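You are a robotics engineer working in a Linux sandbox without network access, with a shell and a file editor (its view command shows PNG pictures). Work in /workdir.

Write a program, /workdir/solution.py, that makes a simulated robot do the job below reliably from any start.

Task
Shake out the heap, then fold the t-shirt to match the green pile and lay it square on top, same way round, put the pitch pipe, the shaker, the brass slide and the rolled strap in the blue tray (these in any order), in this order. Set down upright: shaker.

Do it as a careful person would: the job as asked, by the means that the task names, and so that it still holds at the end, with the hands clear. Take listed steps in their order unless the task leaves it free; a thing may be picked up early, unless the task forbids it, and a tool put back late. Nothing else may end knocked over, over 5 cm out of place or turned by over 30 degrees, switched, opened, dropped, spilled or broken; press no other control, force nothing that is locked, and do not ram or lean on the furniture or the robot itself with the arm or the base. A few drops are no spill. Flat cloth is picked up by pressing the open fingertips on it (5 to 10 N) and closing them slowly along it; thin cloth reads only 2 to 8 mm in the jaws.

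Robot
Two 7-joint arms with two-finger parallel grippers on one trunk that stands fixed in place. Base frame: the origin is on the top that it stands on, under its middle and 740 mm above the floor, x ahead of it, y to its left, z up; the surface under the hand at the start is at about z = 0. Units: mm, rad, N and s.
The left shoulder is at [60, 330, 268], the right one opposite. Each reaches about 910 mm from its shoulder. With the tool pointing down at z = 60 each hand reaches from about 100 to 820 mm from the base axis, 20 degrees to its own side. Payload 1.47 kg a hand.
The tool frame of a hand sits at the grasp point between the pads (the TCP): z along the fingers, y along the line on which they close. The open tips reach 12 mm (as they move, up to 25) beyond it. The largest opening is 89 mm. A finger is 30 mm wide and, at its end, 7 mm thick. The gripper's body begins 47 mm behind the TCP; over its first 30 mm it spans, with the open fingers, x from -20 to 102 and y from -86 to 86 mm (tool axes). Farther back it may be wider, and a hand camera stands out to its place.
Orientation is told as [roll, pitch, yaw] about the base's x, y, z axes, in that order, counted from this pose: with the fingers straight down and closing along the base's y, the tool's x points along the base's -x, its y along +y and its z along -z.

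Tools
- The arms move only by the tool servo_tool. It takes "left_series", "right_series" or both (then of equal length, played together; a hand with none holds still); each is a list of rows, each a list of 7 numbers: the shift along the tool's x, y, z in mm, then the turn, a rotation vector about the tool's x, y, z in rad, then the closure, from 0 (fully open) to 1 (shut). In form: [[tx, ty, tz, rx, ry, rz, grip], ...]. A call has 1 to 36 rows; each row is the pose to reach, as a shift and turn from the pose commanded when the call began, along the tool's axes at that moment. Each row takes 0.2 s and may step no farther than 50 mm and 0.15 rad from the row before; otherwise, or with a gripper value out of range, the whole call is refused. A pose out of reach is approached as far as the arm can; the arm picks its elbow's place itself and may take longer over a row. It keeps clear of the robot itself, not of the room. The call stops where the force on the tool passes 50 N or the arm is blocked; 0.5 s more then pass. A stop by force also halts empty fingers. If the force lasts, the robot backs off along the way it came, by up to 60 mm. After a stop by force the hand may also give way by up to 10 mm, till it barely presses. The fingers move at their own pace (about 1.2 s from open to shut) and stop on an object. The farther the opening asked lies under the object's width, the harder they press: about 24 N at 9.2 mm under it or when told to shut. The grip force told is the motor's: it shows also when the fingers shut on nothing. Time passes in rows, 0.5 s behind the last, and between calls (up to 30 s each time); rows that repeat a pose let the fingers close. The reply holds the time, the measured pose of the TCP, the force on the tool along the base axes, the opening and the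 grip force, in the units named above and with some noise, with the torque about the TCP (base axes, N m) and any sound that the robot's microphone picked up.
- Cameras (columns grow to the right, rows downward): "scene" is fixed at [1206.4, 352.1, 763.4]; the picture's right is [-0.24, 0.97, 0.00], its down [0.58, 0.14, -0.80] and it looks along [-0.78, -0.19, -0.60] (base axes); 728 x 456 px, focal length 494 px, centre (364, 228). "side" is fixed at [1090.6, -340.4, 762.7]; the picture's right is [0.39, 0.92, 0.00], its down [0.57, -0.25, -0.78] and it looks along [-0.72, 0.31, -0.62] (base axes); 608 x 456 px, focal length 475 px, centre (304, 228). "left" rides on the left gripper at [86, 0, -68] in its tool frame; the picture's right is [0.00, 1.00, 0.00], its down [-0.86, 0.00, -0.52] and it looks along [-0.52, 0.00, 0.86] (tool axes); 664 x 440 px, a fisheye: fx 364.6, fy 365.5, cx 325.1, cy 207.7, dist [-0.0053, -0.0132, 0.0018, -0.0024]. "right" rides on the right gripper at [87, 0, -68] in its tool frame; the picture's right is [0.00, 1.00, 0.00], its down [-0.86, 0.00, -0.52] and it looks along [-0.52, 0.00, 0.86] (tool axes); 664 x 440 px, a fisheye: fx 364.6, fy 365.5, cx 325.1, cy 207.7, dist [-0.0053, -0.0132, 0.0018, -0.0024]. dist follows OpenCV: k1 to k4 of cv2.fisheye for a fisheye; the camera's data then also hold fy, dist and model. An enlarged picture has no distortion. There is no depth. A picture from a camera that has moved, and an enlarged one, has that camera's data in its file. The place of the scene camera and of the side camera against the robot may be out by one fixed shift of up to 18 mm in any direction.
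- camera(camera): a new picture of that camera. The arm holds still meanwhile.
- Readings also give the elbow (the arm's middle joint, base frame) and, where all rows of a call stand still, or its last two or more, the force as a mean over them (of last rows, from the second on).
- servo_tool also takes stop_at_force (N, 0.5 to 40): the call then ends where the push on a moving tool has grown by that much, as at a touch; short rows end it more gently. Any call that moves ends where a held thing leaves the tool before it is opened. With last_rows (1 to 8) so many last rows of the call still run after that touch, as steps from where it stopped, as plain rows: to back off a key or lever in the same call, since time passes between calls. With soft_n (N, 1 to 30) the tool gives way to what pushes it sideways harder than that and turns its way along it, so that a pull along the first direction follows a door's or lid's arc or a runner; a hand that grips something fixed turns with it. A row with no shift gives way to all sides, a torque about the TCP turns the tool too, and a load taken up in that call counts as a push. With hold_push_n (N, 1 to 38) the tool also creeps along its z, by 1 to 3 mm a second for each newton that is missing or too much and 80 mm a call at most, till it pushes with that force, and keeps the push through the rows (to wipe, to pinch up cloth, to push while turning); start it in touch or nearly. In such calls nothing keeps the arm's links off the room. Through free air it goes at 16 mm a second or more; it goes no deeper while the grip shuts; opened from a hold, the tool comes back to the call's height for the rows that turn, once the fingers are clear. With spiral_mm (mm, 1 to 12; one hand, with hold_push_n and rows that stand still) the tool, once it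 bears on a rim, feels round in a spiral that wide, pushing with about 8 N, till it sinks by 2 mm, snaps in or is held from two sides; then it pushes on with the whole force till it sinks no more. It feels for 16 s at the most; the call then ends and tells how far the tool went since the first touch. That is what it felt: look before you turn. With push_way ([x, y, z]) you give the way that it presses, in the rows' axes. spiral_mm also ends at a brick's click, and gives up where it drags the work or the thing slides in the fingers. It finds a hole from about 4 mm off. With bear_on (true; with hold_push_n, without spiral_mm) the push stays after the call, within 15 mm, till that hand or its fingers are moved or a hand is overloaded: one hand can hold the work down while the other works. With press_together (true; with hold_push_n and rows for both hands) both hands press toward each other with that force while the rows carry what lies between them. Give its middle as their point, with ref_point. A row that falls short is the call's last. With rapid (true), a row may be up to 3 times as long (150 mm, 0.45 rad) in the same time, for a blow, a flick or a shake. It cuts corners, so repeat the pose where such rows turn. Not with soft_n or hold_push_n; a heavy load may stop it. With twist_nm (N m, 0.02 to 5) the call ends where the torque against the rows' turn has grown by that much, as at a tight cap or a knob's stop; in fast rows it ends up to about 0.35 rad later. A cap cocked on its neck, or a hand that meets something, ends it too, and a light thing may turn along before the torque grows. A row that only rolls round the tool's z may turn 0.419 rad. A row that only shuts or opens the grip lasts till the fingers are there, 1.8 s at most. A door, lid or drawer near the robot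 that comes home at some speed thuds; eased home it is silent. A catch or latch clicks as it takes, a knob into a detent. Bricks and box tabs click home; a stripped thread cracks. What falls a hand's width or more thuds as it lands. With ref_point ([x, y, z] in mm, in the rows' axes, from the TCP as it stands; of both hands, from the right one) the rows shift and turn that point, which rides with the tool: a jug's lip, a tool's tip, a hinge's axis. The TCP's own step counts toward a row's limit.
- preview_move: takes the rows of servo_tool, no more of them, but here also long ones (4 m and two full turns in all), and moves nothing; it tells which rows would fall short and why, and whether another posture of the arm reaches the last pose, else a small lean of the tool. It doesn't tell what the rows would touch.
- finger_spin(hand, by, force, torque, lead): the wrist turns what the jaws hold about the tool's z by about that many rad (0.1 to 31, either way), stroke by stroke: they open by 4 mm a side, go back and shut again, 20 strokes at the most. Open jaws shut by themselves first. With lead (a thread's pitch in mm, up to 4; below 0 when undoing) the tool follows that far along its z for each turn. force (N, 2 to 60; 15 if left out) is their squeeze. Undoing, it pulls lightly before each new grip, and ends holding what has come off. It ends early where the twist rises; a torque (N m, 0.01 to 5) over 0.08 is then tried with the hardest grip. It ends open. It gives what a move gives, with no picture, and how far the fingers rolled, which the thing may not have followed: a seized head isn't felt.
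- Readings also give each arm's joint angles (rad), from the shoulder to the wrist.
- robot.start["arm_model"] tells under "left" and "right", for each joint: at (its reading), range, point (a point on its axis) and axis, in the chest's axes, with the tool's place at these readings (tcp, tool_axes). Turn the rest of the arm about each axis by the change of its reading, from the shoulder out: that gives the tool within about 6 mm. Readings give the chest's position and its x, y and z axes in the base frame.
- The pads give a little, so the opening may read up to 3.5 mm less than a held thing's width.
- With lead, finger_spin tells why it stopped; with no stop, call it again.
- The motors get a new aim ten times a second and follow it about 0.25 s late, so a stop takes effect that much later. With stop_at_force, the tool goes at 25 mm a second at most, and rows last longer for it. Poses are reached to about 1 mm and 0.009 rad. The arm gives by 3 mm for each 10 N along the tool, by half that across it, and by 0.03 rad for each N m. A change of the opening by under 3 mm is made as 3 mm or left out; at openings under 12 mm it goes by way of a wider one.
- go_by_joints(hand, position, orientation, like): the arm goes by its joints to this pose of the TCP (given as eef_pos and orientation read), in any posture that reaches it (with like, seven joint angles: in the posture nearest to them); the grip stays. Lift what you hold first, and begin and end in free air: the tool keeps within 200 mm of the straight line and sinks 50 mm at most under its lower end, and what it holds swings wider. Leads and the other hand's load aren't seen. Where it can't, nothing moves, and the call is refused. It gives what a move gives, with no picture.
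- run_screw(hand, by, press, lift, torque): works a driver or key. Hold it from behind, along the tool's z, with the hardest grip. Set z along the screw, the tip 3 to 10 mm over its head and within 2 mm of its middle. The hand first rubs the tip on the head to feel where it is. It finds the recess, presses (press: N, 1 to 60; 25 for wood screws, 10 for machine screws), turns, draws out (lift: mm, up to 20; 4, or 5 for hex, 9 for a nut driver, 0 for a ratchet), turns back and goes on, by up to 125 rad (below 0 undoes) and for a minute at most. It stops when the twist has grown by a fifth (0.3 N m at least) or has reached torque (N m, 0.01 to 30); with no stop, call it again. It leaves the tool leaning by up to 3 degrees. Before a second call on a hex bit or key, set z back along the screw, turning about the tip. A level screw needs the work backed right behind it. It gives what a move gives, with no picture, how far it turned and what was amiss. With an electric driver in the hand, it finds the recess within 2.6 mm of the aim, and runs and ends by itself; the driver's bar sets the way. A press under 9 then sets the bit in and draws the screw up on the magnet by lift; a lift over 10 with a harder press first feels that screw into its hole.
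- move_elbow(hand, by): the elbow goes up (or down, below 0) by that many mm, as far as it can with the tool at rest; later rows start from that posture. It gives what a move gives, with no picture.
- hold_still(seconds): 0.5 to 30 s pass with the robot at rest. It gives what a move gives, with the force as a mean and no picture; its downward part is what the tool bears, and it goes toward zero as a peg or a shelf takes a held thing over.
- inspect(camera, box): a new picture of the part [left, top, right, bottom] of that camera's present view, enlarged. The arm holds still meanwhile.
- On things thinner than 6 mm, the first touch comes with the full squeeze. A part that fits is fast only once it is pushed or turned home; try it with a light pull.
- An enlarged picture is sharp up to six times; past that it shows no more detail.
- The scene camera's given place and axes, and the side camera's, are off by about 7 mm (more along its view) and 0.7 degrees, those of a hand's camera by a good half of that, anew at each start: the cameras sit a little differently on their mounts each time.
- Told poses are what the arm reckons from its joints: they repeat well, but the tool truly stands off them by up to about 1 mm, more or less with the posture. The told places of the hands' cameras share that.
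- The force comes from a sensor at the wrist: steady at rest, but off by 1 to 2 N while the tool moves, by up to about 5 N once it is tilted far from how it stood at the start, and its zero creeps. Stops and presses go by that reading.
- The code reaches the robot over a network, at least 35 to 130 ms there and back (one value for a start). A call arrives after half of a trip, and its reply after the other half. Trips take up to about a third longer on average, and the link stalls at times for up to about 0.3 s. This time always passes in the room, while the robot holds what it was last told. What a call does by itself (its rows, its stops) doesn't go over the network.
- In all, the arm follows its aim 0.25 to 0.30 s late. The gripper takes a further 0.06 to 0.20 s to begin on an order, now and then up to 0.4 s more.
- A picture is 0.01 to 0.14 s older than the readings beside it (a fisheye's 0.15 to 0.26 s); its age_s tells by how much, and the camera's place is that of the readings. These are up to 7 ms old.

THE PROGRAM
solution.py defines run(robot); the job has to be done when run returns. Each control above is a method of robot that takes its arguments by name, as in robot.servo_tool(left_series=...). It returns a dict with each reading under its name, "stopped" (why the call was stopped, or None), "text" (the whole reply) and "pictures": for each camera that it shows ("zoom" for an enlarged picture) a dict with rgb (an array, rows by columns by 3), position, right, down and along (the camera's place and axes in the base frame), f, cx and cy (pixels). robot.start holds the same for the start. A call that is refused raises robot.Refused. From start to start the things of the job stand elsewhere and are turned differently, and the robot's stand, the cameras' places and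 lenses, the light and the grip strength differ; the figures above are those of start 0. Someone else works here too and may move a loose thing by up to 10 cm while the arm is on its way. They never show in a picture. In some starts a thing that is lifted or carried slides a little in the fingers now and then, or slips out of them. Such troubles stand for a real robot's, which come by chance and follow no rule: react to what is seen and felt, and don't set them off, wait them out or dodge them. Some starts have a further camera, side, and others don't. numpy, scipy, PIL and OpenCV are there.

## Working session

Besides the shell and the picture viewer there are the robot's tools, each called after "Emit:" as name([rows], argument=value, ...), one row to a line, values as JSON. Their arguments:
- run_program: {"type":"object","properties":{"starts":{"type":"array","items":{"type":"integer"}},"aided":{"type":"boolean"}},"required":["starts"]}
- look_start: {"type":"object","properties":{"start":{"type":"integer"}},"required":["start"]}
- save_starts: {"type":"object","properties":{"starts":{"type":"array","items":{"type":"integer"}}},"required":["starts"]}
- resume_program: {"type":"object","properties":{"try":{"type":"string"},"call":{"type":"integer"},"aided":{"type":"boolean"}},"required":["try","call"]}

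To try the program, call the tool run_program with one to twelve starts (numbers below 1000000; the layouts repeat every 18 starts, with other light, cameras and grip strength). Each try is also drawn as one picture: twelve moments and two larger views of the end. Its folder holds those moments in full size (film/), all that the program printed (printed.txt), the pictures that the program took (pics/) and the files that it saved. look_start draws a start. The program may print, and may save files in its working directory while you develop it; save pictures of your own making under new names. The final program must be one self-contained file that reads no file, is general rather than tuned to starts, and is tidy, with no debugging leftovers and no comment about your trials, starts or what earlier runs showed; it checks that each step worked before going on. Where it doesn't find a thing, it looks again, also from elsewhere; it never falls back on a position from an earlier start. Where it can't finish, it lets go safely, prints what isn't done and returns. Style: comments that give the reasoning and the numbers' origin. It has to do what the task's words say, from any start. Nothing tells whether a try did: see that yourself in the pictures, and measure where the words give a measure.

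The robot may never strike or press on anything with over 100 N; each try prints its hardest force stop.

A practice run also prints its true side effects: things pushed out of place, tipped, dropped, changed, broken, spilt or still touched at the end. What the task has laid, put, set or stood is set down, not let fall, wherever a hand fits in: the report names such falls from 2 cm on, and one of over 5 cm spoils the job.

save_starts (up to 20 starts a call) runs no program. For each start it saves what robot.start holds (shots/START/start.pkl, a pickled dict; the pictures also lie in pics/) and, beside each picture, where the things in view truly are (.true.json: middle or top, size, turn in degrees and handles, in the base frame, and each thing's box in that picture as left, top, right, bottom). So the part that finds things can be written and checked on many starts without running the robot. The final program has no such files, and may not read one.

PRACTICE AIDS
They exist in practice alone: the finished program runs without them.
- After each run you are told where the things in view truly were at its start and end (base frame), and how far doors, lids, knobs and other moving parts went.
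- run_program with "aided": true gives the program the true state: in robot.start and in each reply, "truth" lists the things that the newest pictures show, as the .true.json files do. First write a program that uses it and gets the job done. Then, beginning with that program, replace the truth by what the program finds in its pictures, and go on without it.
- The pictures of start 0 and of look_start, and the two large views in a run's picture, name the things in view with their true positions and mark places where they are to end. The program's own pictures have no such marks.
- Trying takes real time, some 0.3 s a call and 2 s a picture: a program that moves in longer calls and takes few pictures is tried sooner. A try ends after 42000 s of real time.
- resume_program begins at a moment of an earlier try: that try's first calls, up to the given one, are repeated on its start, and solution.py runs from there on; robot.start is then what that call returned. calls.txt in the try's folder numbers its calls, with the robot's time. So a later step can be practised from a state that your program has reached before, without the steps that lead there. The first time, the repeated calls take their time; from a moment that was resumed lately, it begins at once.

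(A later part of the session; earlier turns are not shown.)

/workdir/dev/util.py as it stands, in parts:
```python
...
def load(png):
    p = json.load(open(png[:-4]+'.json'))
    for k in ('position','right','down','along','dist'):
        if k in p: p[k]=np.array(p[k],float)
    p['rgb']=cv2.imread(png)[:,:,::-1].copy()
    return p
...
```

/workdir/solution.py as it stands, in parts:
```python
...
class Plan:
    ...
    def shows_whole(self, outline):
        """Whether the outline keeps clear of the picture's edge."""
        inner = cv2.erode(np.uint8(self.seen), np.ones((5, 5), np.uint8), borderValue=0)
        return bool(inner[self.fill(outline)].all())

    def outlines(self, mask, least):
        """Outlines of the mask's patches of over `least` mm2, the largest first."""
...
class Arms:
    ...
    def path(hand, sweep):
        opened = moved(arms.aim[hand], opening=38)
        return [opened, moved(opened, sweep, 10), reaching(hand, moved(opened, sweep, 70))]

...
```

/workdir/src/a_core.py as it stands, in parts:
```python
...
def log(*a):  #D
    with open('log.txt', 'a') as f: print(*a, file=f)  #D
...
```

```bash
cd /workdir; grep -h "stop_at_force': 2.5" runs/01[0-6]_start*/log.txt | cut -c1-250 | head -70
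```

```text
  t=28.2 dt=3.3 wall=109 n=15 {'stop_at_force': 2.5} l:[520.6, 375.9, 430.4] e=19 F[0.0, -2.2, -0.5] w=1.4 r:[519.6, -135.2, 429.8] e=20 F[-0.1, 2.5, -0.5] w=2.5 stopped in row 13 (right hand): the force on the tool changed by as much as was asked; t
  t=24.8 dt=1.7 wall=111 n=15 {'stop_at_force': 2.5} l:[520.6, 263.4, 429.6] e=56 F[0.3, -0.1, -0.1] w=2.3 r:[519.5, -174.0, 429.7] e=57 F[-0.1, 0.2, -0.2] w=3.1 stopped in row 6 (right hand): the force on the tool changed by as much as was asked; th
  t=37.9 dt=1.7 wall=67 n=15 {'stop_at_force': 2.5} l:[518.8, 173.1, 430.7] e=60 F[0.1, -3.6, 0.2] w=2.0 r:[520.1, -255.6, 430.0] e=61 F[0.2, 2.7, -0.5] w=2.8 stopped in row 5 (right hand): the force on the tool changed by as much as was asked; the c
  t=35.8 dt=1.6 wall=55 n=15 {'stop_at_force': 2.5} l:[519.2, 107.3, 430.2] e=62 F[0.1, -3.3, -0.4] w=2.8 r:[520.3, -319.9, 428.8] e=61 F[0.2, 2.4, -0.7] w=2.4 stopped in row 5 (left hand): the force on the tool changed by as much as was asked; the c
  t=37.0 dt=1.6 wall=51 n=15 {'stop_at_force': 2.5} l:[519.5, 215.9, 430.1] e=62 F[0.0, -2.9, -0.2] w=3.6 r:[520.8, -208.5, 430.6] e=63 F[-0.2, 2.7, -0.4] w=2.6 stopped in row 5 (right hand): the force on the tool changed by as much as was asked; the
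  t=22.2 dt=2.8 wall=166 n=15 {'stop_at_force': 2.5} l:[520.1, 126.4, 431.0] e=29 F[-0.1, -2.1, -0.2] w=2.5 r:[520.7, -366.7, 429.3] e=28 F[-0.2, 1.8, -0.2] w=1.9 stopped in row 11 (right hand): the force on the tool changed by as much as was asked; 
  t=19.0 dt=1.7 wall=121 n=15 {'stop_at_force': 2.5} l:[520.4, 99.6, 431.0] e=58 F[0.6, -1.4, -0.3] w=2.1 r:[519.7, -334.5, 429.0] e=58 F[-0.3, 1.4, -0.3] w=2.1 stopped in row 6 (right hand): the force on the tool changed by as much as was asked; the
  t=23.3 dt=3.1 wall=143 n=15 {'stop_at_force': 2.5} l:[520.8, 373.2, 429.7] e=24 F[0.5, -2.6, -0.8] w=2.0 r:[519.6, -128.4, 430.0] e=24 F[-0.2, 2.4, -0.6] w=2.6 stopped in row 12 (right hand): the force on the tool changed by as much as was asked; t
  t=25.0 dt=2.3 wall=84 n=15 {'stop_at_force': 2.5} l:[519.0, 396.7, 430.2] e=44 F[0.2, 0.0, -0.3] w=1.5 r:[520.1, -64.2, 430.8] e=45 F[0.0, 0.4, -0.7] w=2.4 stopped in row 8 (left hand): the force on the tool changed by as much as was asked; the com
  t=21.1 dt=3.1 wall=202 n=15 {'stop_at_force': 2.5} l:[520.6, 267.6, 429.2] e=20 F[0.0, -2.3, -0.3] w=1.6 r:[520.3, -241.8, 429.9] e=21 F[-0.3, 2.6, -0.1] w=2.0 stopped in row 13 (left hand): the force on the tool changed by as much as was asked; th
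  t=22.3 dt=3.0 wall=183 n=15 {'stop_at_force': 2.5} l:[520.8, 419.2, 430.1] e=26 F[-0.1, -1.9, -0.5] w=2.0 r:[519.3, -79.4, 430.3] e=26 F[-0.1, 2.3, -0.1] w=1.6 stopped in row 12 (right hand): the force on the tool changed by as much as was asked; t
  t=25.3 dt=3.4 wall=143 n=15 {'stop_at_force': 2.5} l:[519.8, 202.6, 430.0] e=14 F[-0.1, -2.4, 0.0] w=2.4 r:[520.7, -320.1, 429.3] e=14 F[-0.1, 2.1, 0.0] w=1.5 stopped in row 14 (left hand): the force on the tool changed by as much as was asked; the
  t=47.2 dt=1.6 wall=62 n=15 {'stop_at_force': 2.5} l:[518.9, 332.3, 430.3] e=60 F[-0.1, -2.4, 0.0] w=2.5 r:[519.8, -99.1, 431.1] e=59 F[0.3, 2.5, -0.7] w=3.7 stopped in row 5 (right hand): the force on the tool changed by as much as was asked; the c
  t=41.9 dt=1.9 wall=72 n=15 {'stop_at_force': 2.5} l:[520.0, 263.2, 430.0] e=53 F[0.3, -2.1, -0.2] w=2.8 r:[519.5, -182.3, 430.4] e=52 F[0.0, 2.2, -0.2] w=2.0 stopped in row 7 (left hand): the force on the tool changed by as much as was asked; the c
  t=46.3 dt=3.2 wall=102 n=15 {'stop_at_force': 2.5} l:[520.9, 147.8, 430.5] e=20 F[-0.1, -1.9, -0.3] w=3.3 r:[521.4, -361.6, 429.0] e=20 F[-0.2, 2.1, -0.1] w=1.7 stopped in row 13 (right hand): the force on the tool changed by as much as was asked; 
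  t=45.6 dt=3.2 wall=106 n=15 {'stop_at_force': 2.5} l:[520.2, 370.7, 430.3] e=20 F[-0.3, -2.8, -0.6] w=2.5 r:[519.2, -140.5, 430.3] e=19 F[-0.3, 2.7, -0.4] w=2.1 stopped in row 13 (right hand): the force on the tool changed by as much as was asked; 
  t=42.2 dt=2.0 wall=72 n=15 {'stop_at_force': 2.5} l:[519.0, 391.2, 429.9] e=50 F[0.1, -1.7, -0.3] w=2.0 r:[517.9, -60.2, 432.5] e=49 F[0.3, 1.9, -0.3] w=2.0 stopped in row 7 (left hand): the force on the tool changed by as much as was asked; the co
  t=43.8 dt=3.0 wall=115 n=15 {'stop_at_force': 2.5} l:[519.3, 314.0, 430.5] e=26 F[-0.1, -2.4, -0.2] w=2.0 r:[520.0, -185.2, 430.0] e=25 F[0.0, 1.7, -0.7] w=2.0 stopped in row 12 (left hand): the force on the tool changed by as much as was asked; th
  t=37.7 dt=2.0 wall=84 n=15 {'stop_at_force': 2.5} l:[519.0, 393.7, 429.0] e=51 F[0.1, -2.2, -0.3] w=2.0 r:[520.1, -55.7, 429.7] e=49 F[0.3, 2.5, -0.2] w=2.0 stopped in row 7 (left hand): the force on the tool changed by as much as was asked; the co
  t=45.0 dt=3.2 wall=96 n=15 {'stop_at_force': 2.5} l:[518.3, 194.4, 428.6] e=24 F[-0.1, -2.0, -0.4] w=2.0 r:[519.9, -311.0, 428.8] e=21 F[0.0, 2.3, -0.3] w=2.4 stopped in row 13 (left hand): the force on the tool changed by as much as was asked; the
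  t=59.4 dt=3.0 wall=103 n=15 {'stop_at_force': 2.5} l:[520.0, 207.1, 428.9] e=26 F[-0.4, -1.9, -0.2] w=2.9 r:[520.4, -292.2, 430.1] e=25 F[0.1, 2.5, -0.1] w=3.2 stopped in row 12 (right hand): the force on the tool changed by as much as was asked; t
  t=58.1 dt=3.0 wall=90 n=15 {'stop_at_force': 2.5} l:[518.7, 146.3, 429.5] e=27 F[0.1, -2.6, -0.2] w=2.0 r:[521.0, -352.6, 429.8] e=24 F[0.2, 2.4, -0.1] w=2.8 stopped in row 12 (left hand): the force on the tool changed by as much as was asked; the 
  t=58.0 dt=3.0 wall=86 n=15 {'stop_at_force': 2.5} l:[519.5, 251.1, 428.4] e=28 F[0.5, -2.1, -0.3] w=3.6 r:[519.9, -243.4, 430.4] e=27 F[-0.1, 2.4, -0.6] w=3.1 stopped in row 12 (right hand): the force on the tool changed by as much as was asked; th
  t=50.2 dt=3.5 wall=96 n=15 {'stop_at_force': 2.5} l:[520.5, 140.7, 429.6] e=14 F[0.1, -2.0, -0.4] w=3.0 r:[519.2, -377.8, 429.8] e=17 F[-0.1, 1.9, -0.1] w=1.5 stopped in row 14 (left hand): the force on the tool changed by as much as was asked; the
  t=44.2 dt=3.3 wall=108 n=15 {'stop_at_force': 2.5} l:[519.6, 379.9, 428.3] e=19 F[0.2, -2.3, -0.4] w=2.1 r:[519.7, -134.2, 430.1] e=17 F[0.1, 2.5, -0.2] w=1.6 stopped in row 13 (right hand): the force on the tool changed by as much as was asked; th
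  t=48.5 dt=1.9 wall=113 n=15 {'stop_at_force': 2.5} l:[518.3, 264.0, 430.6] e=52 F[-0.1, -0.2, -0.4] w=2.6 r:[519.7, -184.1, 430.6] e=50 F[0.1, 0.0, -0.4] w=1.9 stopped in row 7 (right hand): the force on the tool changed by as much as was asked; th
  t=45.1 dt=3.2 wall=106 n=15 {'stop_at_force': 2.5} l:[518.9, 144.7, 428.9] e=21 F[0.1, -2.9, -0.1] w=1.9 r:[519.3, -364.0, 430.7] e=21 F[0.1, 2.6, -0.5] w=1.6 stopped in row 13 (right hand): the force on the tool changed by as much as was asked; th
  t=49.4 dt=3.2 wall=103 n=15 {'stop_at_force': 2.5} l:[520.1, 371.0, 431.4] e=20 F[-0.3, 0.1, -0.1] w=1.5 r:[518.7, -136.1, 430.1] e=23 F[0.0, -0.1, -0.1] w=2.4 stopped in row 13 (left hand): the force on the tool changed by as much as was asked; th
  t=51.3 dt=1.8 wall=116 n=15 {'stop_at_force': 2.5} l:[519.2, 380.9, 430.8] e=59 F[0.3, -2.9, -0.3] w=3.0 r:[520.3, -52.9, 429.8] e=57 F[-0.2, 2.6, -0.3] w=2.2 stopped in row 6 (right hand): the force on the tool changed by as much as was asked; the
  t=48.2 dt=1.7 wall=60 n=15 {'stop_at_force': 2.5} l:[520.4, 223.7, 430.2] e=58 F[0.1, -2.2, -0.4] w=2.5 r:[519.5, -211.1, 429.9] e=57 F[-0.4, 2.2, -0.3] w=2.8 stopped in row 6 (left hand): the force on the tool changed by as much as was asked; the 
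  t=50.6 dt=3.4 wall=107 n=15 {'stop_at_force': 2.5} l:[519.7, 326.4, 430.0] e=18 F[0.5, -2.4, -0.4] w=2.0 r:[518.9, -188.0, 429.9] e=18 F[0.2, 2.7, -0.6] w=1.6 stopped in row 14 (right hand): the force on the tool changed by as much as was asked; th
  t=43.4 dt=3.0 wall=91 n=15 {'stop_at_force': 2.5} l:[520.0, 420.4, 429.8] e=25 F[0.0, -0.1, -0.1] w=0.0 r:[518.5, -79.4, 430.9] e=26 F[0.0, -0.6, -1.0] w=2.0 stopped in row 12 (left hand): the force on the tool changed by as much as was asked; the 
  t=45.1 dt=3.3 wall=140 n=15 {'stop_at_force': 2.5} l:[520.0, 200.9, 429.2] e=18 F[0.1, -2.2, -0.4] w=2.1 r:[520.1, -311.3, 428.9] e=20 F[0.1, 2.3, -0.1] w=2.1 stopped in row 14 (right hand): the force on the tool changed by as much as was asked; th
  t=55.6 dt=1.8 wall=74 n=15 {'stop_at_force': 2.5} l:[518.1, 114.4, 429.5] e=60 F[0.1, -2.3, -0.7] w=2.7 r:[521.3, -318.5, 429.3] e=58 F[-0.5, 2.1, -0.2] w=2.0 stopped in row 6 (right hand): the force on the tool changed by as much as was asked; the
  t=61.4 dt=1.6 wall=113 n=15 {'stop_at_force': 2.5} l:[519.2, 222.7, 429.6] e=60 F[-0.3, -2.7, 0.0] w=3.2 r:[519.7, -207.2, 430.5] e=61 F[0.2, 2.0, -0.1] w=2.4 stopped in row 5 (right hand): the force on the tool changed by as much as was asked; the
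  t=46.2 dt=2.8 wall=86 n=15 {'stop_at_force': 2.5} l:[521.1, 125.3, 428.4] e=30 F[-0.3, -2.5, -0.6] w=2.4 r:[521.7, -367.4, 429.7] e=28 F[0.1, 3.0, -0.2] w=2.9 stopped in row 11 (right hand): the force on the tool changed by as much as was asked; th
```

```bash
cd /workdir; python3 - <<'E'
import json,glob
for f in sorted(glob.glob('shots/4/pics/*scene*.true.json')):
    for t in json.load(open(f))['things']: print(t)
E
for s in 148 149 144 150; do echo == $s; grep -B4 "^BODY" runs/016_start$s/log.txt | grep -E "TRUTH|BODY" | cut -c1-250;  grep -B3 "^LAID" runs/016_start$s/log.txt | grep -E "TRUTH|LAID" | cut -c1-330; done; ls runs/016_start149; cat runs/016_start149/printed.txt | tail
```

```text
{'name': 'green t-shirt', 'centre': [633.0, -293.0, 34.0], 'corners': [[644.0, -404.0, 9.0], [732.0, -325.0, 2.0], [566.0, -183.0, 5.0], [527.0, -264.0, 13.0]], 'top_z': 120.0, 'own_corners': [[564.0, -286.0, 2.0], [620.0, -292.0, 1.0], [652.0, -389.0, 1.0], [581.0, -206.0, 5.0]], 'lies_open': 0.21, 'neck': [723.0, -306.0, 2.0], 'box': [85, 344, 225, 456]}
{'name': 'pitch pipe', 'centre': [228.0, 506.0, 9.0], 'size': [52.0, 52.0, 17.0], 'yaw': -77.0, 'tilt': 0, 'foot_top_z': [0.0, 17.0], 'box': [530, 222, 554, 241]}
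{'name': 'lesson box', 'top': [439.0, 499.0, 4.0], 'size': [144.0, 154.0], 'yaw': -90.0}
{'name': 'shaker', 'centre': [239.0, 416.0, 26.0], 'size': [36.0, 36.0, 52.0], 'yaw': -61.0, 'tilt': 0, 'foot_top_z': [0.0, 52.0], 'box': [497, 217, 516, 243]}
{'name': 'brass slide', 'centre': [305.0, 524.0, 25.0], 'size': [25.0, 24.0, 50.0], 'yaw': -86.0, 'tilt': 0, 'foot_top_z': [0.0, 50.0], 'box': [554, 236, 571, 260]}
{'name': 'rolled strap', 'centre': [309.0, 445.0, 20.0], 'size': [46.0, 46.0, 40.0], 'yaw': -87.0, 'tilt': 0, 'foot_top_z': [0.0, 40.0], 'box': [515, 239, 540, 265]}
{'name': 'folded green t-shirt', 'centre': [335.0, -202.0, 39.0], 'size': [189.0, 229.0, 21.0], 'yaw': -110.0, 'tilt': 0, 'foot_top_z': [29.0, 50.0], 'box': [167, 225, 284, 307]}
{'name': 'folded green t-shirt', 'centre': [333.0, -196.0, 18.0], 'size': [189.0, 229.0, 21.0], 'yaw': -112.0, 'tilt': 0, 'foot_top_z': [6.0, 30.0], 'box': [173, 243, 289, 313]}
{'name': 'shirt board', 'centre': [333.0, -198.0, 4.0], 'size': [220.0, 260.0, 8.0], 'yaw': -111.0, 'tilt': 0, 'foot_top_z': [0.0, 8.0], 'box': [152, 241, 304, 334]}
== 148
  TRUTH [[680.0, 326.0, 2.0], [689.0, 8.0, 9.0], [365.0, -57.0, 7.0], [357.0, 386.0, 8.0]] [264.0, 151.0, 2.0] 27.0 0.97
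BODY Box(centre=array([471.02, 162.  ]), axis=array([1.  , 0.02]), length=437.15621618821075, width=323.5214552017761) 22:03:17
  TRUTH [[435.0, -218.0, 64.0], [373.0, -286.0, 58.0], [368.0, -188.0, 66.0], [355.0, -239.0, 69.0]] [426.0, -227.0, 64.0] 83.0 0.27
LAID Box(centre=array([ 340.32, -199.13]), axis=array([ 0.95, -0.31]), length=214.56613415724388, width=200.19777723628158) [-102.86  -96.15] [113.36 103.69] Box(centre=array([ 334.67, -199.79]), axis=array([ 0.94, -0.33]), length=215.47830050421277, width=178.58219300724582) 22:49:28
== 149
  TRUTH [[685.0, 166.0, 4.0], [689.0, -152.0, 12.0], [336.0, -162.0, 2.0], [381.0, 157.0, 11.0]] [269.0, 6.0, 2.0] 30.0 0.94
BODY Box(centre=array([472.56,   8.  ]), axis=array([ 1.  , -0.02]), length=431.43725573052046, width=318.49166264324253) 21:59:29
  TRUTH [[436.0, -373.0, 61.0], [423.0, -393.0, 67.0], [351.0, -419.0, 59.0], [372.0, -338.0, 66.0]] [446.0, -393.0, 57.0] 86.0 0.25
LAID Box(centre=array([ 356.35, -363.13]), axis=array([ 0.98, -0.22]), length=206.28820517605106, width=181.56657829652954) [-98.25 -85.3 ] [108.7   96.28] Box(centre=array([ 350.79, -366.28]), axis=array([ 0.97, -0.23]), length=208.053467164646, width=171.9880596221209) 22:47:56
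== 144
  TRUTH [[685.0, 284.0, 5.0], [683.0, -35.0, 2.0], [351.0, -35.0, 1.0], [386.0, 345.0, 12.0]] [266.0, 128.0, 2.0] 29.0 0.94
BODY Box(centre=array([471.73, 128.39]), axis=array([ 1.  , -0.02]), length=425.3072418368849, width=312.66922582186805) 21:52:21
  TRUTH [[368.0, -163.0, 58.0], [375.0, -246.0, 60.0], [361.0, -290.0, 64.0], [325.0, -240.0, 64.0]] [405.0, -218.0, 51.0] 89.0 0.29
LAID Box(centre=array([ 311.31, -239.83]), axis=array([0.95, 0.31]), length=217.61627218909877, width=214.04436793951112) [-110.67 -101.59] [107.47 112.52] Box(centre=array([ 314.77, -244.98]), axis=array([0.95, 0.32]), length=221.02069859011692, width=183.74543990834857) 22:42:13
== 150
  TRUTH [[681.0, 230.0, 10.0], [678.0, -87.0, 15.0], [357.0, -73.0, 1.0], [363.0, 280.0, 11.0]] [262.0, 65.0, 2.0] 34.0 0.93
BODY Box(centre=array([466.63,  69.95]), axis=array([1.  , 0.01]), length=434.5914308742756, width=319.250763375072) 21:55:38
  TRUTH [[370.0, -290.0, 59.0], [379.0, -350.0, 58.0], [352.0, -345.0, 55.0], [290.0, -282.0, 69.0]] [397.0, -274.0, 51.0] 89.0 0.29
LAID Box(centre=array([ 310.03, -309.51]), axis=array([0.98, 0.22]), length=222.42022028859162, width=219.8565006720255) [-114.19 -110.72] [108.44 109.27] Box(centre=array([ 312.4, -308.3]), axis=array([0.97, 0.23]), length=223.6756634525143, width=185.48024629824124) 22:39:51
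calls.txt
film
film.png
k01_things.jpg
k02_things.jpg
k03_near.jpg
k04_tips.jpg
k05_spread.jpg
k06_spread.jpg
k07_fold.jpg
k08_fold.jpg
k09_near.jpg
k10_near.jpg
k11_near.jpg
k12_things.jpg
k13_things.jpg
k14_things.jpg
k15_things.jpg
k16_things.jpg
k17_things.jpg
k18_things.jpg
k19_things.jpg
k20_things.jpg
k21_things.jpg
k22_things.jpg
k23_things.jpg
k24_things.jpg
k25_things.jpg
k26_things.jpg
k27_things.jpg
k28_things.jpg
log.txt
pics
printed.txt
solution.py
Trying again: a move was stopped: stopped in row 9 (left hand): the held thing left the tool; the commanded pose is now the measured one
Trying again: a move was stopped: stopped in row 9 (left hand): the held thing left the tool; the commanded pose is now the measured one
Done.
```

```bash
cd /workdir; python3 - <<'E'
import json,glob
for n in range(18):
    s=set()
    for f in sorted(glob.glob(f'shots/{n}/pics/*.true.json')):
        for t in json.load(open(f))['things']:
            if t['name'] in('folded green t-shirt','shirt board'): s.add((t['name'][:6],tuple(t['size']),tuple(t['foot_top_z'])))
    print(n,s)
E
ls runs/016_start149/pics | head -40; cat dev/util.py
```

```text
0 {('folded', (189.0, 229.0, 21.0), (29.0, 50.0)), ('folded', (189.0, 229.0, 21.0), (6.0, 30.0)), ('shirt ', (220.0, 260.0, 8.0), (0.0, 8.0))}
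1 set()
2 set()
3 {('folded', (189.0, 229.0, 21.0), (29.0, 50.0)), ('folded', (189.0, 229.0, 21.0), (6.0, 30.0)), ('shirt ', (220.0, 260.0, 8.0), (0.0, 8.0))}
4 {('folded', (189.0, 229.0, 21.0), (29.0, 50.0)), ('folded', (189.0, 229.0, 21.0), (6.0, 30.0)), ('shirt ', (220.0, 260.0, 8.0), (0.0, 8.0))}
5 set()
6 {('folded', (189.0, 229.0, 21.0), (29.0, 50.0)), ('folded', (189.0, 229.0, 21.0), (6.0, 30.0))}
7 {('folded', (189.0, 229.0, 21.0), (29.0, 50.0)), ('folded', (189.0, 229.0, 21.0), (6.0, 30.0)), ('shirt ', (220.0, 260.0, 8.0), (0.0, 8.0))}
8 {('folded', (189.0, 229.0, 21.0), (29.0, 50.0)), ('folded', (189.0, 229.0, 21.0), (6.0, 30.0)), ('shirt ', (220.0, 260.0, 8.0), (0.0, 8.0))}
9 {('folded', (189.0, 229.0, 21.0), (29.0, 50.0)), ('folded', (189.0, 229.0, 21.0), (6.0, 30.0))}
10 {('folded', (189.0, 229.0, 21.0), (29.0, 50.0)), ('folded', (189.0, 229.0, 21.0), (6.0, 30.0)), ('shirt ', (220.0, 260.0, 8.0), (0.0, 8.0))}
11 set()
12 set()
13 set()
14 set()
15 {('folded', (189.0, 229.0, 21.0), (29.0, 50.0)), ('folded', (189.0, 229.0, 21.0), (6.0, 30.0)), ('shirt ', (220.0, 260.0, 8.0), (0.0, 8.0))}
16 set()
17 {('folded', (189.0, 229.0, 21.0), (29.0, 50.0)), ('folded', (189.0, 229.0, 21.0), (6.0, 30.0)), ('shirt ', (220.0, 260.0, 8.0), (0.0, 8.0))}
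000_left.json
000_left.png
000_right.json
000_right.png
000_scene.json
000_scene.png
000_side.json
000_side.png
003_right.json
003_right.png
006_left.json
006_left.png
008_right.json
008_right.png
009_left.json
009_left.png
012_right.json
012_right.png
013_left.json
013_left.png
015_right.json
015_right.png
016_left.json
016_left.png
019_right.json
019_right.png
020_left.json
020_left.png
025_right.json
025_right.png
027_right.json
027_right.png
029_right.json
029_right.png
041_scene.json
041_scene.png
046_left.json
046_left.png
060_left.json
060_left.png
import json, sys, glob, os
sys.path.insert(0,'/workdir/dev')
from base import *
def load(png):
    p = json.load(open(png[:-4]+'.json'))
    for k in ('position','right','down','along','dist'):
        if k in p: p[k]=np.array(p[k],float)
    p['rgb']=cv2.imread(png)[:,:,::-1].copy()
    return p
def ortho(pic, x0,x1,y0,y1, z=0, s=1.0):
    # rows: x from far (x1) to near (x0); cols: y from left (y1) to right (y0)
    X,Y=np.meshgrid(np.arange(x1,x0,-1/s),np.arange(y1,y0,-1/s),indexing='ij')
    uv=project(pic,np.stack([X,Y,np.full_like(X,z)],-1)).astype(np.float32)
    return cv2.remap(pic['rgb'],uv[...,0],uv[...,1],cv2.INTER_LINEAR)
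```

```bash
cd /workdir; python3 - <<'E'
import cv2,numpy as np,re
ims=[]
for s in (149,148,150,144):
    d=f'runs/016_start{s}'
    L=open(d+'/log.txt').read()
    m=re.search(r'BENCH Box\(centre=array\(\[\s*([-\d.]+)\s*,\s*([-\d.]+)',L); cx,cy=float(m[1]),float(m[2])
    m=re.search(r'SKETCH (\d+) near',L); im=cv2.imread(f'{d}/k{int(m[1]):02d}_near.jpg')
    h,w=im.shape[:2]; r=int(h-(cx-60)); c=int(w-(cy+850))
    ims.append(cv2.resize(im[r-170:r+170,c-170:c+170],None,fx=1.45,fy=1.45,interpolation=cv2.INTER_CUBIC))
    print(s,re.search(r'BENCH.*',L)[0]); print(*re.findall(r'mount.*',L),sep='\n')
cv2.imwrite('viz/piles.jpg',np.hstack(ims))
E
```

```text
149 BENCH Box(centre=array([ 348.64, -366.2 ]), axis=array([ 0.97, -0.23]), length=208.10136853264578, width=171.80050608357652) 48.2 6.530734734260761 732.0
mount [-0.47  0.4  -1.27 -3.84] [43, 6] 3.093576120658355 0.16566144343246947
mount [-0.15  0.4  -1.48 -3.56] [27, 7] 4.7549069990930946 0.3813955826990423
148 BENCH Box(centre=array([ 334.57, -199.8 ]), axis=array([ 0.95, -0.33]), length=214.90218311306882, width=177.73657852981472) 48.8 165.19156066479854 730.0
mount [-0.19 -0.05  0.65 -0.69] [39, 16] 1.6185341905591741 0.40099592256578376
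mount [ 0.06  0.22  0.13 -0.7 ] [28, 4] 3.2822937834899903 0.3606992436559153
150 BENCH Box(centre=array([ 314.21, -310.6 ]), axis=array([0.97, 0.24]), length=224.16996229307932, width=185.2347674973854) 48.2 69.13689716977214 728.0
mount [-0.56  0.69  0.75  3.01] [50, 13] 15.808884308571237 0.2886187305805663
mount [-0.51  0.48 -1.12  2.12] [26, 9] 11.348816083588986 0.7370672520076198
144 BENCH Box(centre=array([ 315.54, -247.73]), axis=array([0.95, 0.32]), length=221.24287201310975, width=183.19628956740766) 48.5 123.40651572469233 722.0
mount [-0.44 -0.09 -1.05 -0.02] [46, 8] 3.457893656165183 0.24836791139813386
mount [-0.23  0.82  1.82  0.87] [36, 8] 2.413595904268192 0.5724927743022219
```

View /workdir/viz/piles.jpg

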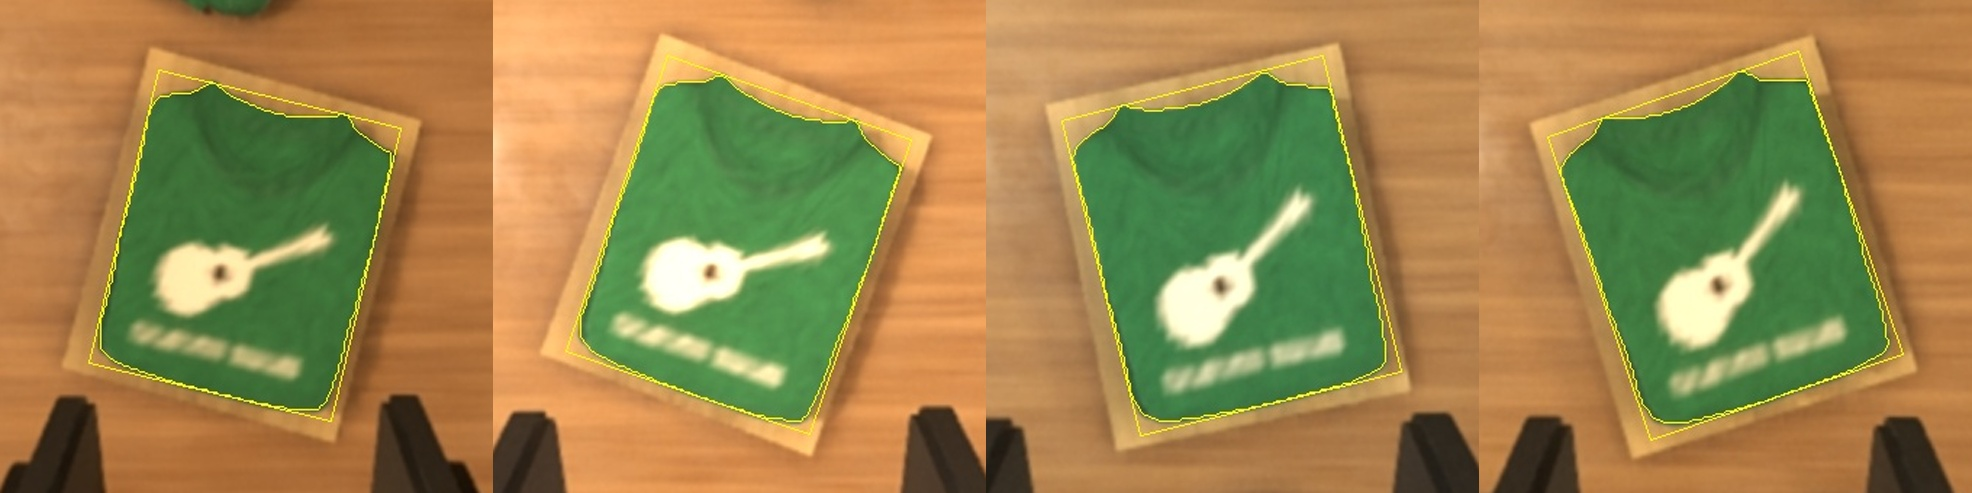

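```bash
cd /workdir; cat > /tmp/f.py <<'E'
import sys,re,glob,pickle; sys.path.insert(0,'dev')
from util import *
G={}; import os; os.chdir('/tmp'); exec(open('/workdir/solution.py').read(),G); os.chdir('/workdir')
ims=[]
for s in (149,148,150,144,145,146):
    d=f'runs/016_start{s}'
    L=open(d+'/log.txt').read()
    w=float(re.search(r'BENCH.*length=([\d.]+)',L)[1])
    p=load(d+'/pics/000_right.png'); j=json.load(open(d+'/pics/000_right.json'))
    print(s,round(w,1),{k:v for k,v in j.items() if k not in('rgb',)})
    ims.append(p['rgb'][:,:,::-1])
cv2.imwrite('viz/fing.jpg',np.vstack([np.hstack(ims[:3]),np.hstack(ims[3:])]))
E
python3 /tmp/f.py; head -3 runs/016_start149/calls.txt
```

```text
149 208.1 {'position': [466.8, -13.0, 333.6], 'right': [0.0006, 1.0, -0.0003], 'down': [0.8558, -0.0003, 0.5174], 'along': [0.5174, -0.0005, -0.8558], 'f': 364.6, 'cx': 325.1, 'cy': 207.7, 'fy': 365.5, 'dist': [-0.0053, -0.0132, 0.0018, -0.0024], 'model': 'fisheye', 'age_s': 0.213}
148 214.9 {'position': [299.3, 64.4, 396.7], 'right': [0.0006, 1.0, 0.0007], 'down': [0.855, -0.0009, 0.5187], 'along': [0.5187, 0.0002, -0.855], 'f': 364.6, 'cx': 325.1, 'cy': 207.7, 'fy': 365.5, 'dist': [-0.0053, -0.0132, 0.0018, -0.0024], 'model': 'fisheye', 'age_s': 0.182}
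150 224.2 {'position': [376.3, -3.9, 399.7], 'right': [0.0013, 1.0, -0.0014], 'down': [0.856, -0.0003, 0.5171], 'along': [0.5171, -0.0018, -0.856], 'f': 364.6, 'cx': 325.1, 'cy': 207.7, 'fy': 365.5, 'dist': [-0.0053, -0.0132, 0.0018, -0.0024], 'model': 'fisheye', 'age_s': 0.219}
144 221.2 {'position': [375.7, 9.6, 341.6], 'right': [0.0019, 1.0, 0.0004], 'down': [0.8559, -0.0018, 0.517], 'along': [0.517, -0.0006, -0.8559], 'f': 364.6, 'cx': 325.1, 'cy': 207.7, 'fy': 365.5, 'dist': [-0.0053, -0.0132, 0.0018, -0.0024], 'model': 'fisheye', 'age_s': 0.203}
145 216.2 {'position': [302.7, 24.8, 429.9], 'right': [0.0015, 1.0, -0.0012], 'down': [0.8567, -0.0006, 0.5158], 'along': [0.5158, -0.0019, -0.8567], 'f': 364.6, 'cx': 325.1, 'cy': 207.7, 'fy': 365.5, 'dist': [-0.0053, -0.0132, 0.0018, -0.0024], 'model': 'fisheye', 'age_s': 0.236}
146 214.7 {'position': [290.9, -104.3, 433.5], 'right': [0.0005, 1.0, -0.0004], 'down': [0.8556, -0.0002, 0.5176], 'along': [0.5176, -0.0006, -0.8556], 'f': 364.6, 'cx': 325.1, 'cy': 207.7, 'fy': 365.5, 'dist': [-0.0053, -0.0132, 0.0018, -0.0024], 'model': 'fisheye', 'age_s': 0.205}
1 2.6 s servo_tool
2 4.4 s servo_tool
3 4.5 s camera
```

View /workdir/viz/fing.jpg

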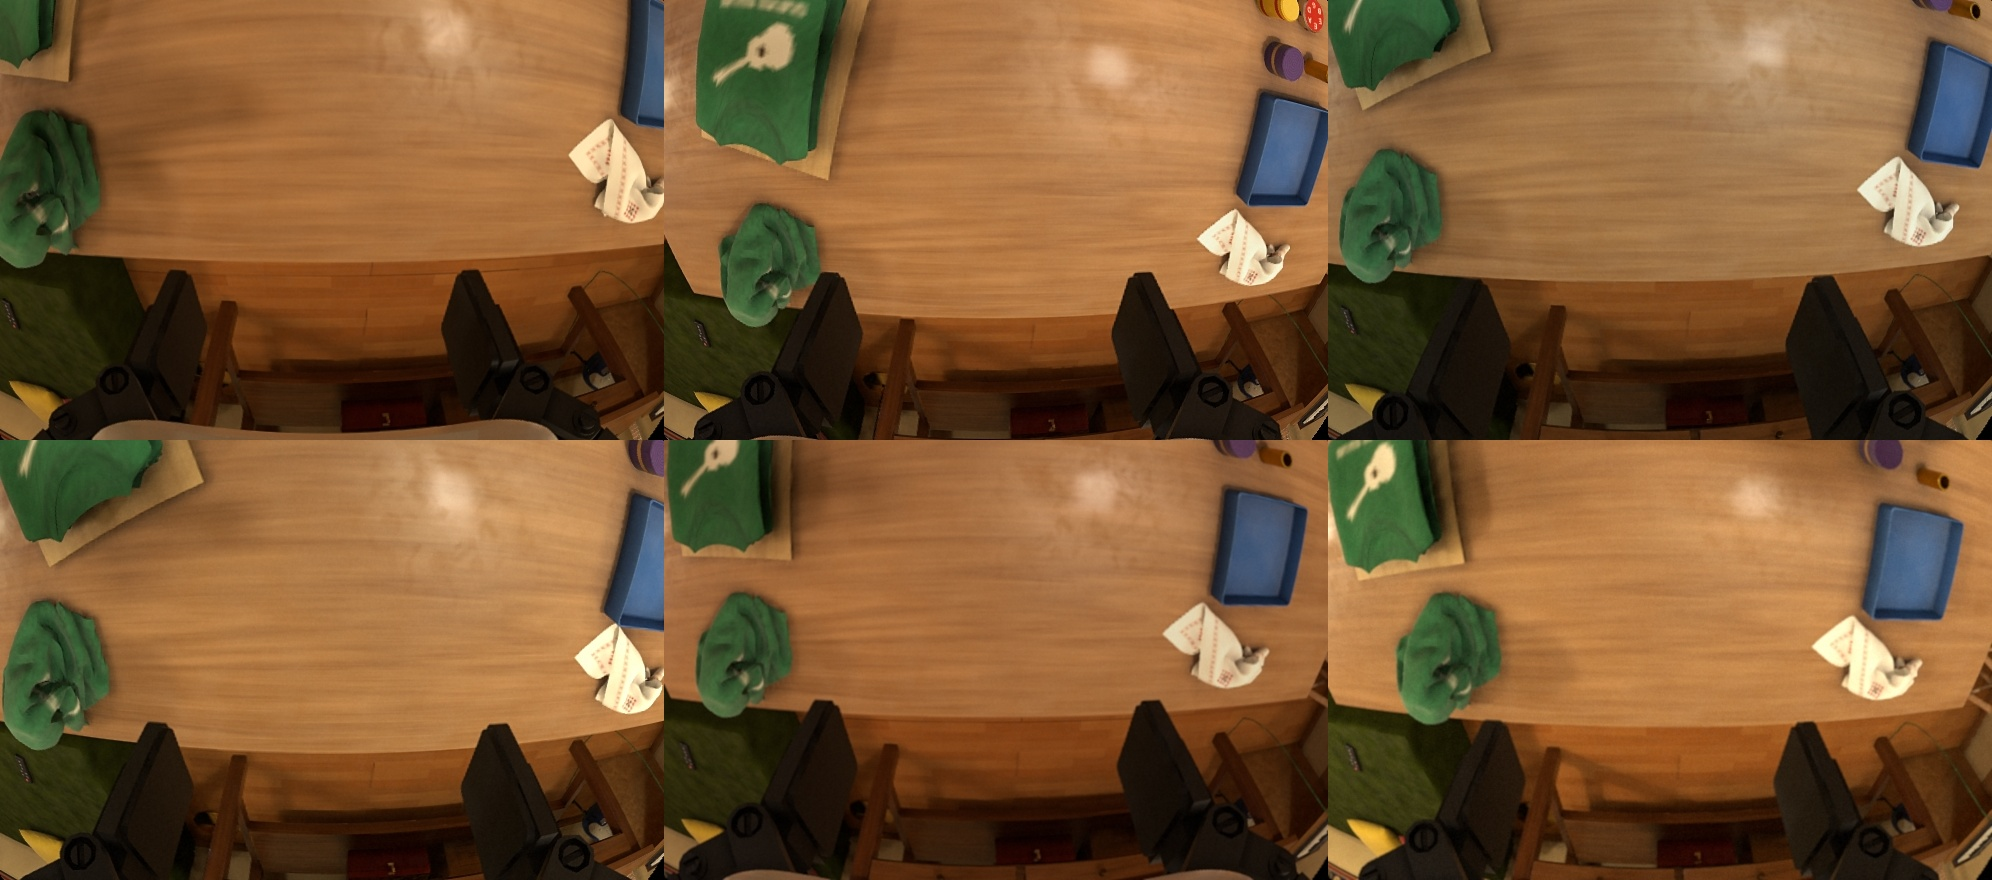

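```bash
cd /workdir; cat > /tmp/f.py <<'E'
import sys,re,glob,pickle; sys.path.insert(0,'/workdir/dev')
from util import *
G={}; import os; os.chdir('/tmp'); exec(open('/workdir/solution.py').read(),G); os.chdir('/workdir')
Plan=G['Plan']
for s in (144,145,146,147,148,149,150,151,153,155,156,160):
    d=f'runs/016_start{s}'
    L=open(d+'/log.txt').read()
    m=re.search(r'BENCH Box\(centre=array\(\[\s*([-\d.]+)\s*,\s*([-\d.]+)',L); c=np.array([float(m[1]),float(m[2])])
    out=[]
    for f in sorted(glob.glob(d+'/pics/0[0-2]*_right.png'))[1:]:
        p=load(f)
        if np.hypot(*(p['position'][:2]-c))>90: continue
        plan=Plan(p,45,(c[0]-220,c[0]+220,c[1]-220,c[1]+220),mm=1.0)
        os_=[o for o in plan.outlines(plan.green,12000) if G['distance'](o.mean(0),c)<50]
        if not os_: continue
        o=os_[0]; b=G['box_of'](o)
        out.append(f"{p['position'][2]:.0f}:{np.sqrt(G['area'](o)):.1f}{'' if plan.shows_whole(o) else '*'}({b.length:.0f}x{b.width:.0f})")
    print(s,*out)
E
python3 /tmp/f.py
```

```text
144 602:193.3(222x183) 302:194.9(224x186) 302:195.2(223x187) 601:193.4(223x182) 452:193.4(222x183)
145 602:189.7(217x179) 302:189.0(217x179) 302:188.7*(217x180) 601:189.6(217x179) 451:188.8(216x179)
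146 602:189.1(218x179) 302:186.3*(214x178) 302:186.5*(215x178) 601:189.2(217x179) 453:188.2(215x179)
147 602:190.0(218x180) 303:188.1(216x179) 302:188.6*(216x179) 603:190.3(219x179) 453:189.3(217x180)
148 602:189.6(218x179) 303:186.2*(216x179) 302:185.8*(214x179) 602:189.6(218x179) 452:188.2(216x178)
149 633:184.5(211x175) 598:184.8(213x174) 298:178.0(203x170) 298:177.6(204x169) 598:184.8(212x175) 448:182.0(208x172)
150 602:194.9(224x184) 302:197.2(227x187) 302:196.6*(226x188) 601:194.9(224x184) 452:195.1(223x185)
151 602:189.5(218x179) 302:182.5*(215x178) 302:185.7*(216x178) 602:189.4(217x179) 452:188.7(216x179)
153 602:191.0(219x181) 302:191.1(219x183) 301:191.0(219x182) 601:190.7(219x180) 453:190.7(218x181)
155 602:192.2(221x182) 302:192.4*(221x184) 302:193.5*(222x184) 602:191.9(220x181) 452:191.5(219x182)
156 636:191.8(219x181) 602:192.6(222x182) 302:192.7*(223x185) 301:192.4*(223x184) 602:192.4(221x181) 452:192.8(222x182)
160 601:187.4(215x177) 301:182.1*(209x174) 302:182.6*(210x173) 601:187.2(216x176) 452:185.6(212x176)
```

```bash
cd /workdir; cat > /tmp/f.py <<'E'
import sys,re,glob,pickle; sys.path.insert(0,'/workdir/dev')
from util import *
G={}; import os; os.chdir('/tmp'); exec(open('/workdir/solution.py').read(),G); os.chdir('/workdir')
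Plan=G['Plan']
def slopes(pictures):
    brightest = np.max([pic["rgb"][..., 1] for pic in pictures], 0)
    dark = cv2.morphologyEx(np.uint8(brightest < 0.45 * np.median(brightest)), cv2.MORPH_OPEN, np.ones((7, 7), np.uint8))
    rows, columns = np.nonzero(dark); pic=pictures[0]
    u, v = (columns - pic["cx"]) / pic["f"], (rows - pic["cy"]) / pic["fy"]
    out=[]
    for side in (1,-1):
        finger=(np.abs(side*u-0.45)<0.2)&(v>0)
        tip=finger&(v<v[finger].min()+0.02)
        t=np.hypot(u[tip],v[tip]); out.append(np.mean(side*u[tip]*np.tan(t)/t))
    return out,brightest,dark
ims=[]
for run,ss in (('016',(144,145,146,147,148,149,150,151,153,155,156,160)),):
  for s in ss:
    d=f'runs/{run}_start{s}'
    L=open(d+'/log.txt').read()
    m=re.search(r'BENCH Box\(centre=array\(\[\s*([-\d.]+)\s*,\s*([-\d.]+)',L); c=np.array([float(m[1]),float(m[2])])
    res=[]
    for hand in ('right','left'):
        ps=[load(f) for f in sorted(glob.glob(d+f'/pics/0[0-2]*_{hand}.png'))[1:]]
        k=[i for i,p in enumerate(ps) if abs(p['position'][2]-300)<8][0]; ps=ps[k-1:k+3]
        sl,b,dk=slopes(ps); res.append(sum(sl)); ims.append(np.maximum(b,0)[200:]*(1-dk[200:]))
        if hand=='right': P=ps
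    def size(p,dd):
        p={**p,'position':p['position']-dd*p['along']}
        plan=Plan(p,45,(c[0]-220,c[0]+220,c[1]-220,c[1]+220),mm=1.0)
        o=[o for o in plan.outlines(plan.green,12000) if G['distance'](o.mean(0),c)<50][0]; b=G['box_of'](o); return b.length,b.width
    out=[]
    for gap in (104,):
        dd=gap/res[0]-105.7; out+=[round(dd,1),round(gap/res[1]-105.7,1)]+[np.round(size(p,dd)) for p in P]
    print(s,np.round(res,3),*out)
cv2.imwrite('viz/fing.jpg',cv2.resize(np.vstack([np.hstack(ims[i:i+4]) for i in range(0,24,4)]),None,fx=.6,fy=.6))
E
python3 /tmp/f.py
```

```text
144 [1.03 0.88] -4.4 13.2 [220. 181.] [220. 183.] [219. 183.] [221. 181.]
145 [0.97 0.94] 1.5 4.4 [219. 180.] [218. 181.] [217. 181.] [218. 180.]
146 [0.93 0.93] 6.6 5.8 [220. 181.] [220. 183.] [219. 184.] [220. 181.]
147 [0.95 0.86] 3.5 15.8 [220. 181.] [218. 182.] [219. 181.] [220. 181.]
148 [0.93 1.  ] 6.7 -2.0 [220. 181.] [221. 183.] [220. 183.] [221. 181.]
149 [0.86 0.99] 15.8 -0.2 [218. 179.] [217. 180.] [216. 180.] [219. 179.]
150 [1.06 0.95] -8.0 4.1 [221. 182.] [220. 181.] [219. 182.] [221. 182.]
151 [0.93 0.9 ] 5.7 9.6 [220. 181.] [219. 183.] [220. 182.] [220. 181.]
153 [0.99 0.88] -0.5 12.3 [219. 180.] [220. 181.] [218. 182.] [219. 179.]
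155 [1.01 0.91] -2.6 8.9 [219. 181.] [219. 182.] [219. 182.] [220. 180.]
156 [1.04 0.93] -5.4 6.3 [219. 180.] [218. 181.] [217. 182.] [219. 179.]
160 [0.87 0.97] 14.0 1.7 [221. 182.] [221. 183.] [220. 183.] [221. 181.]
```

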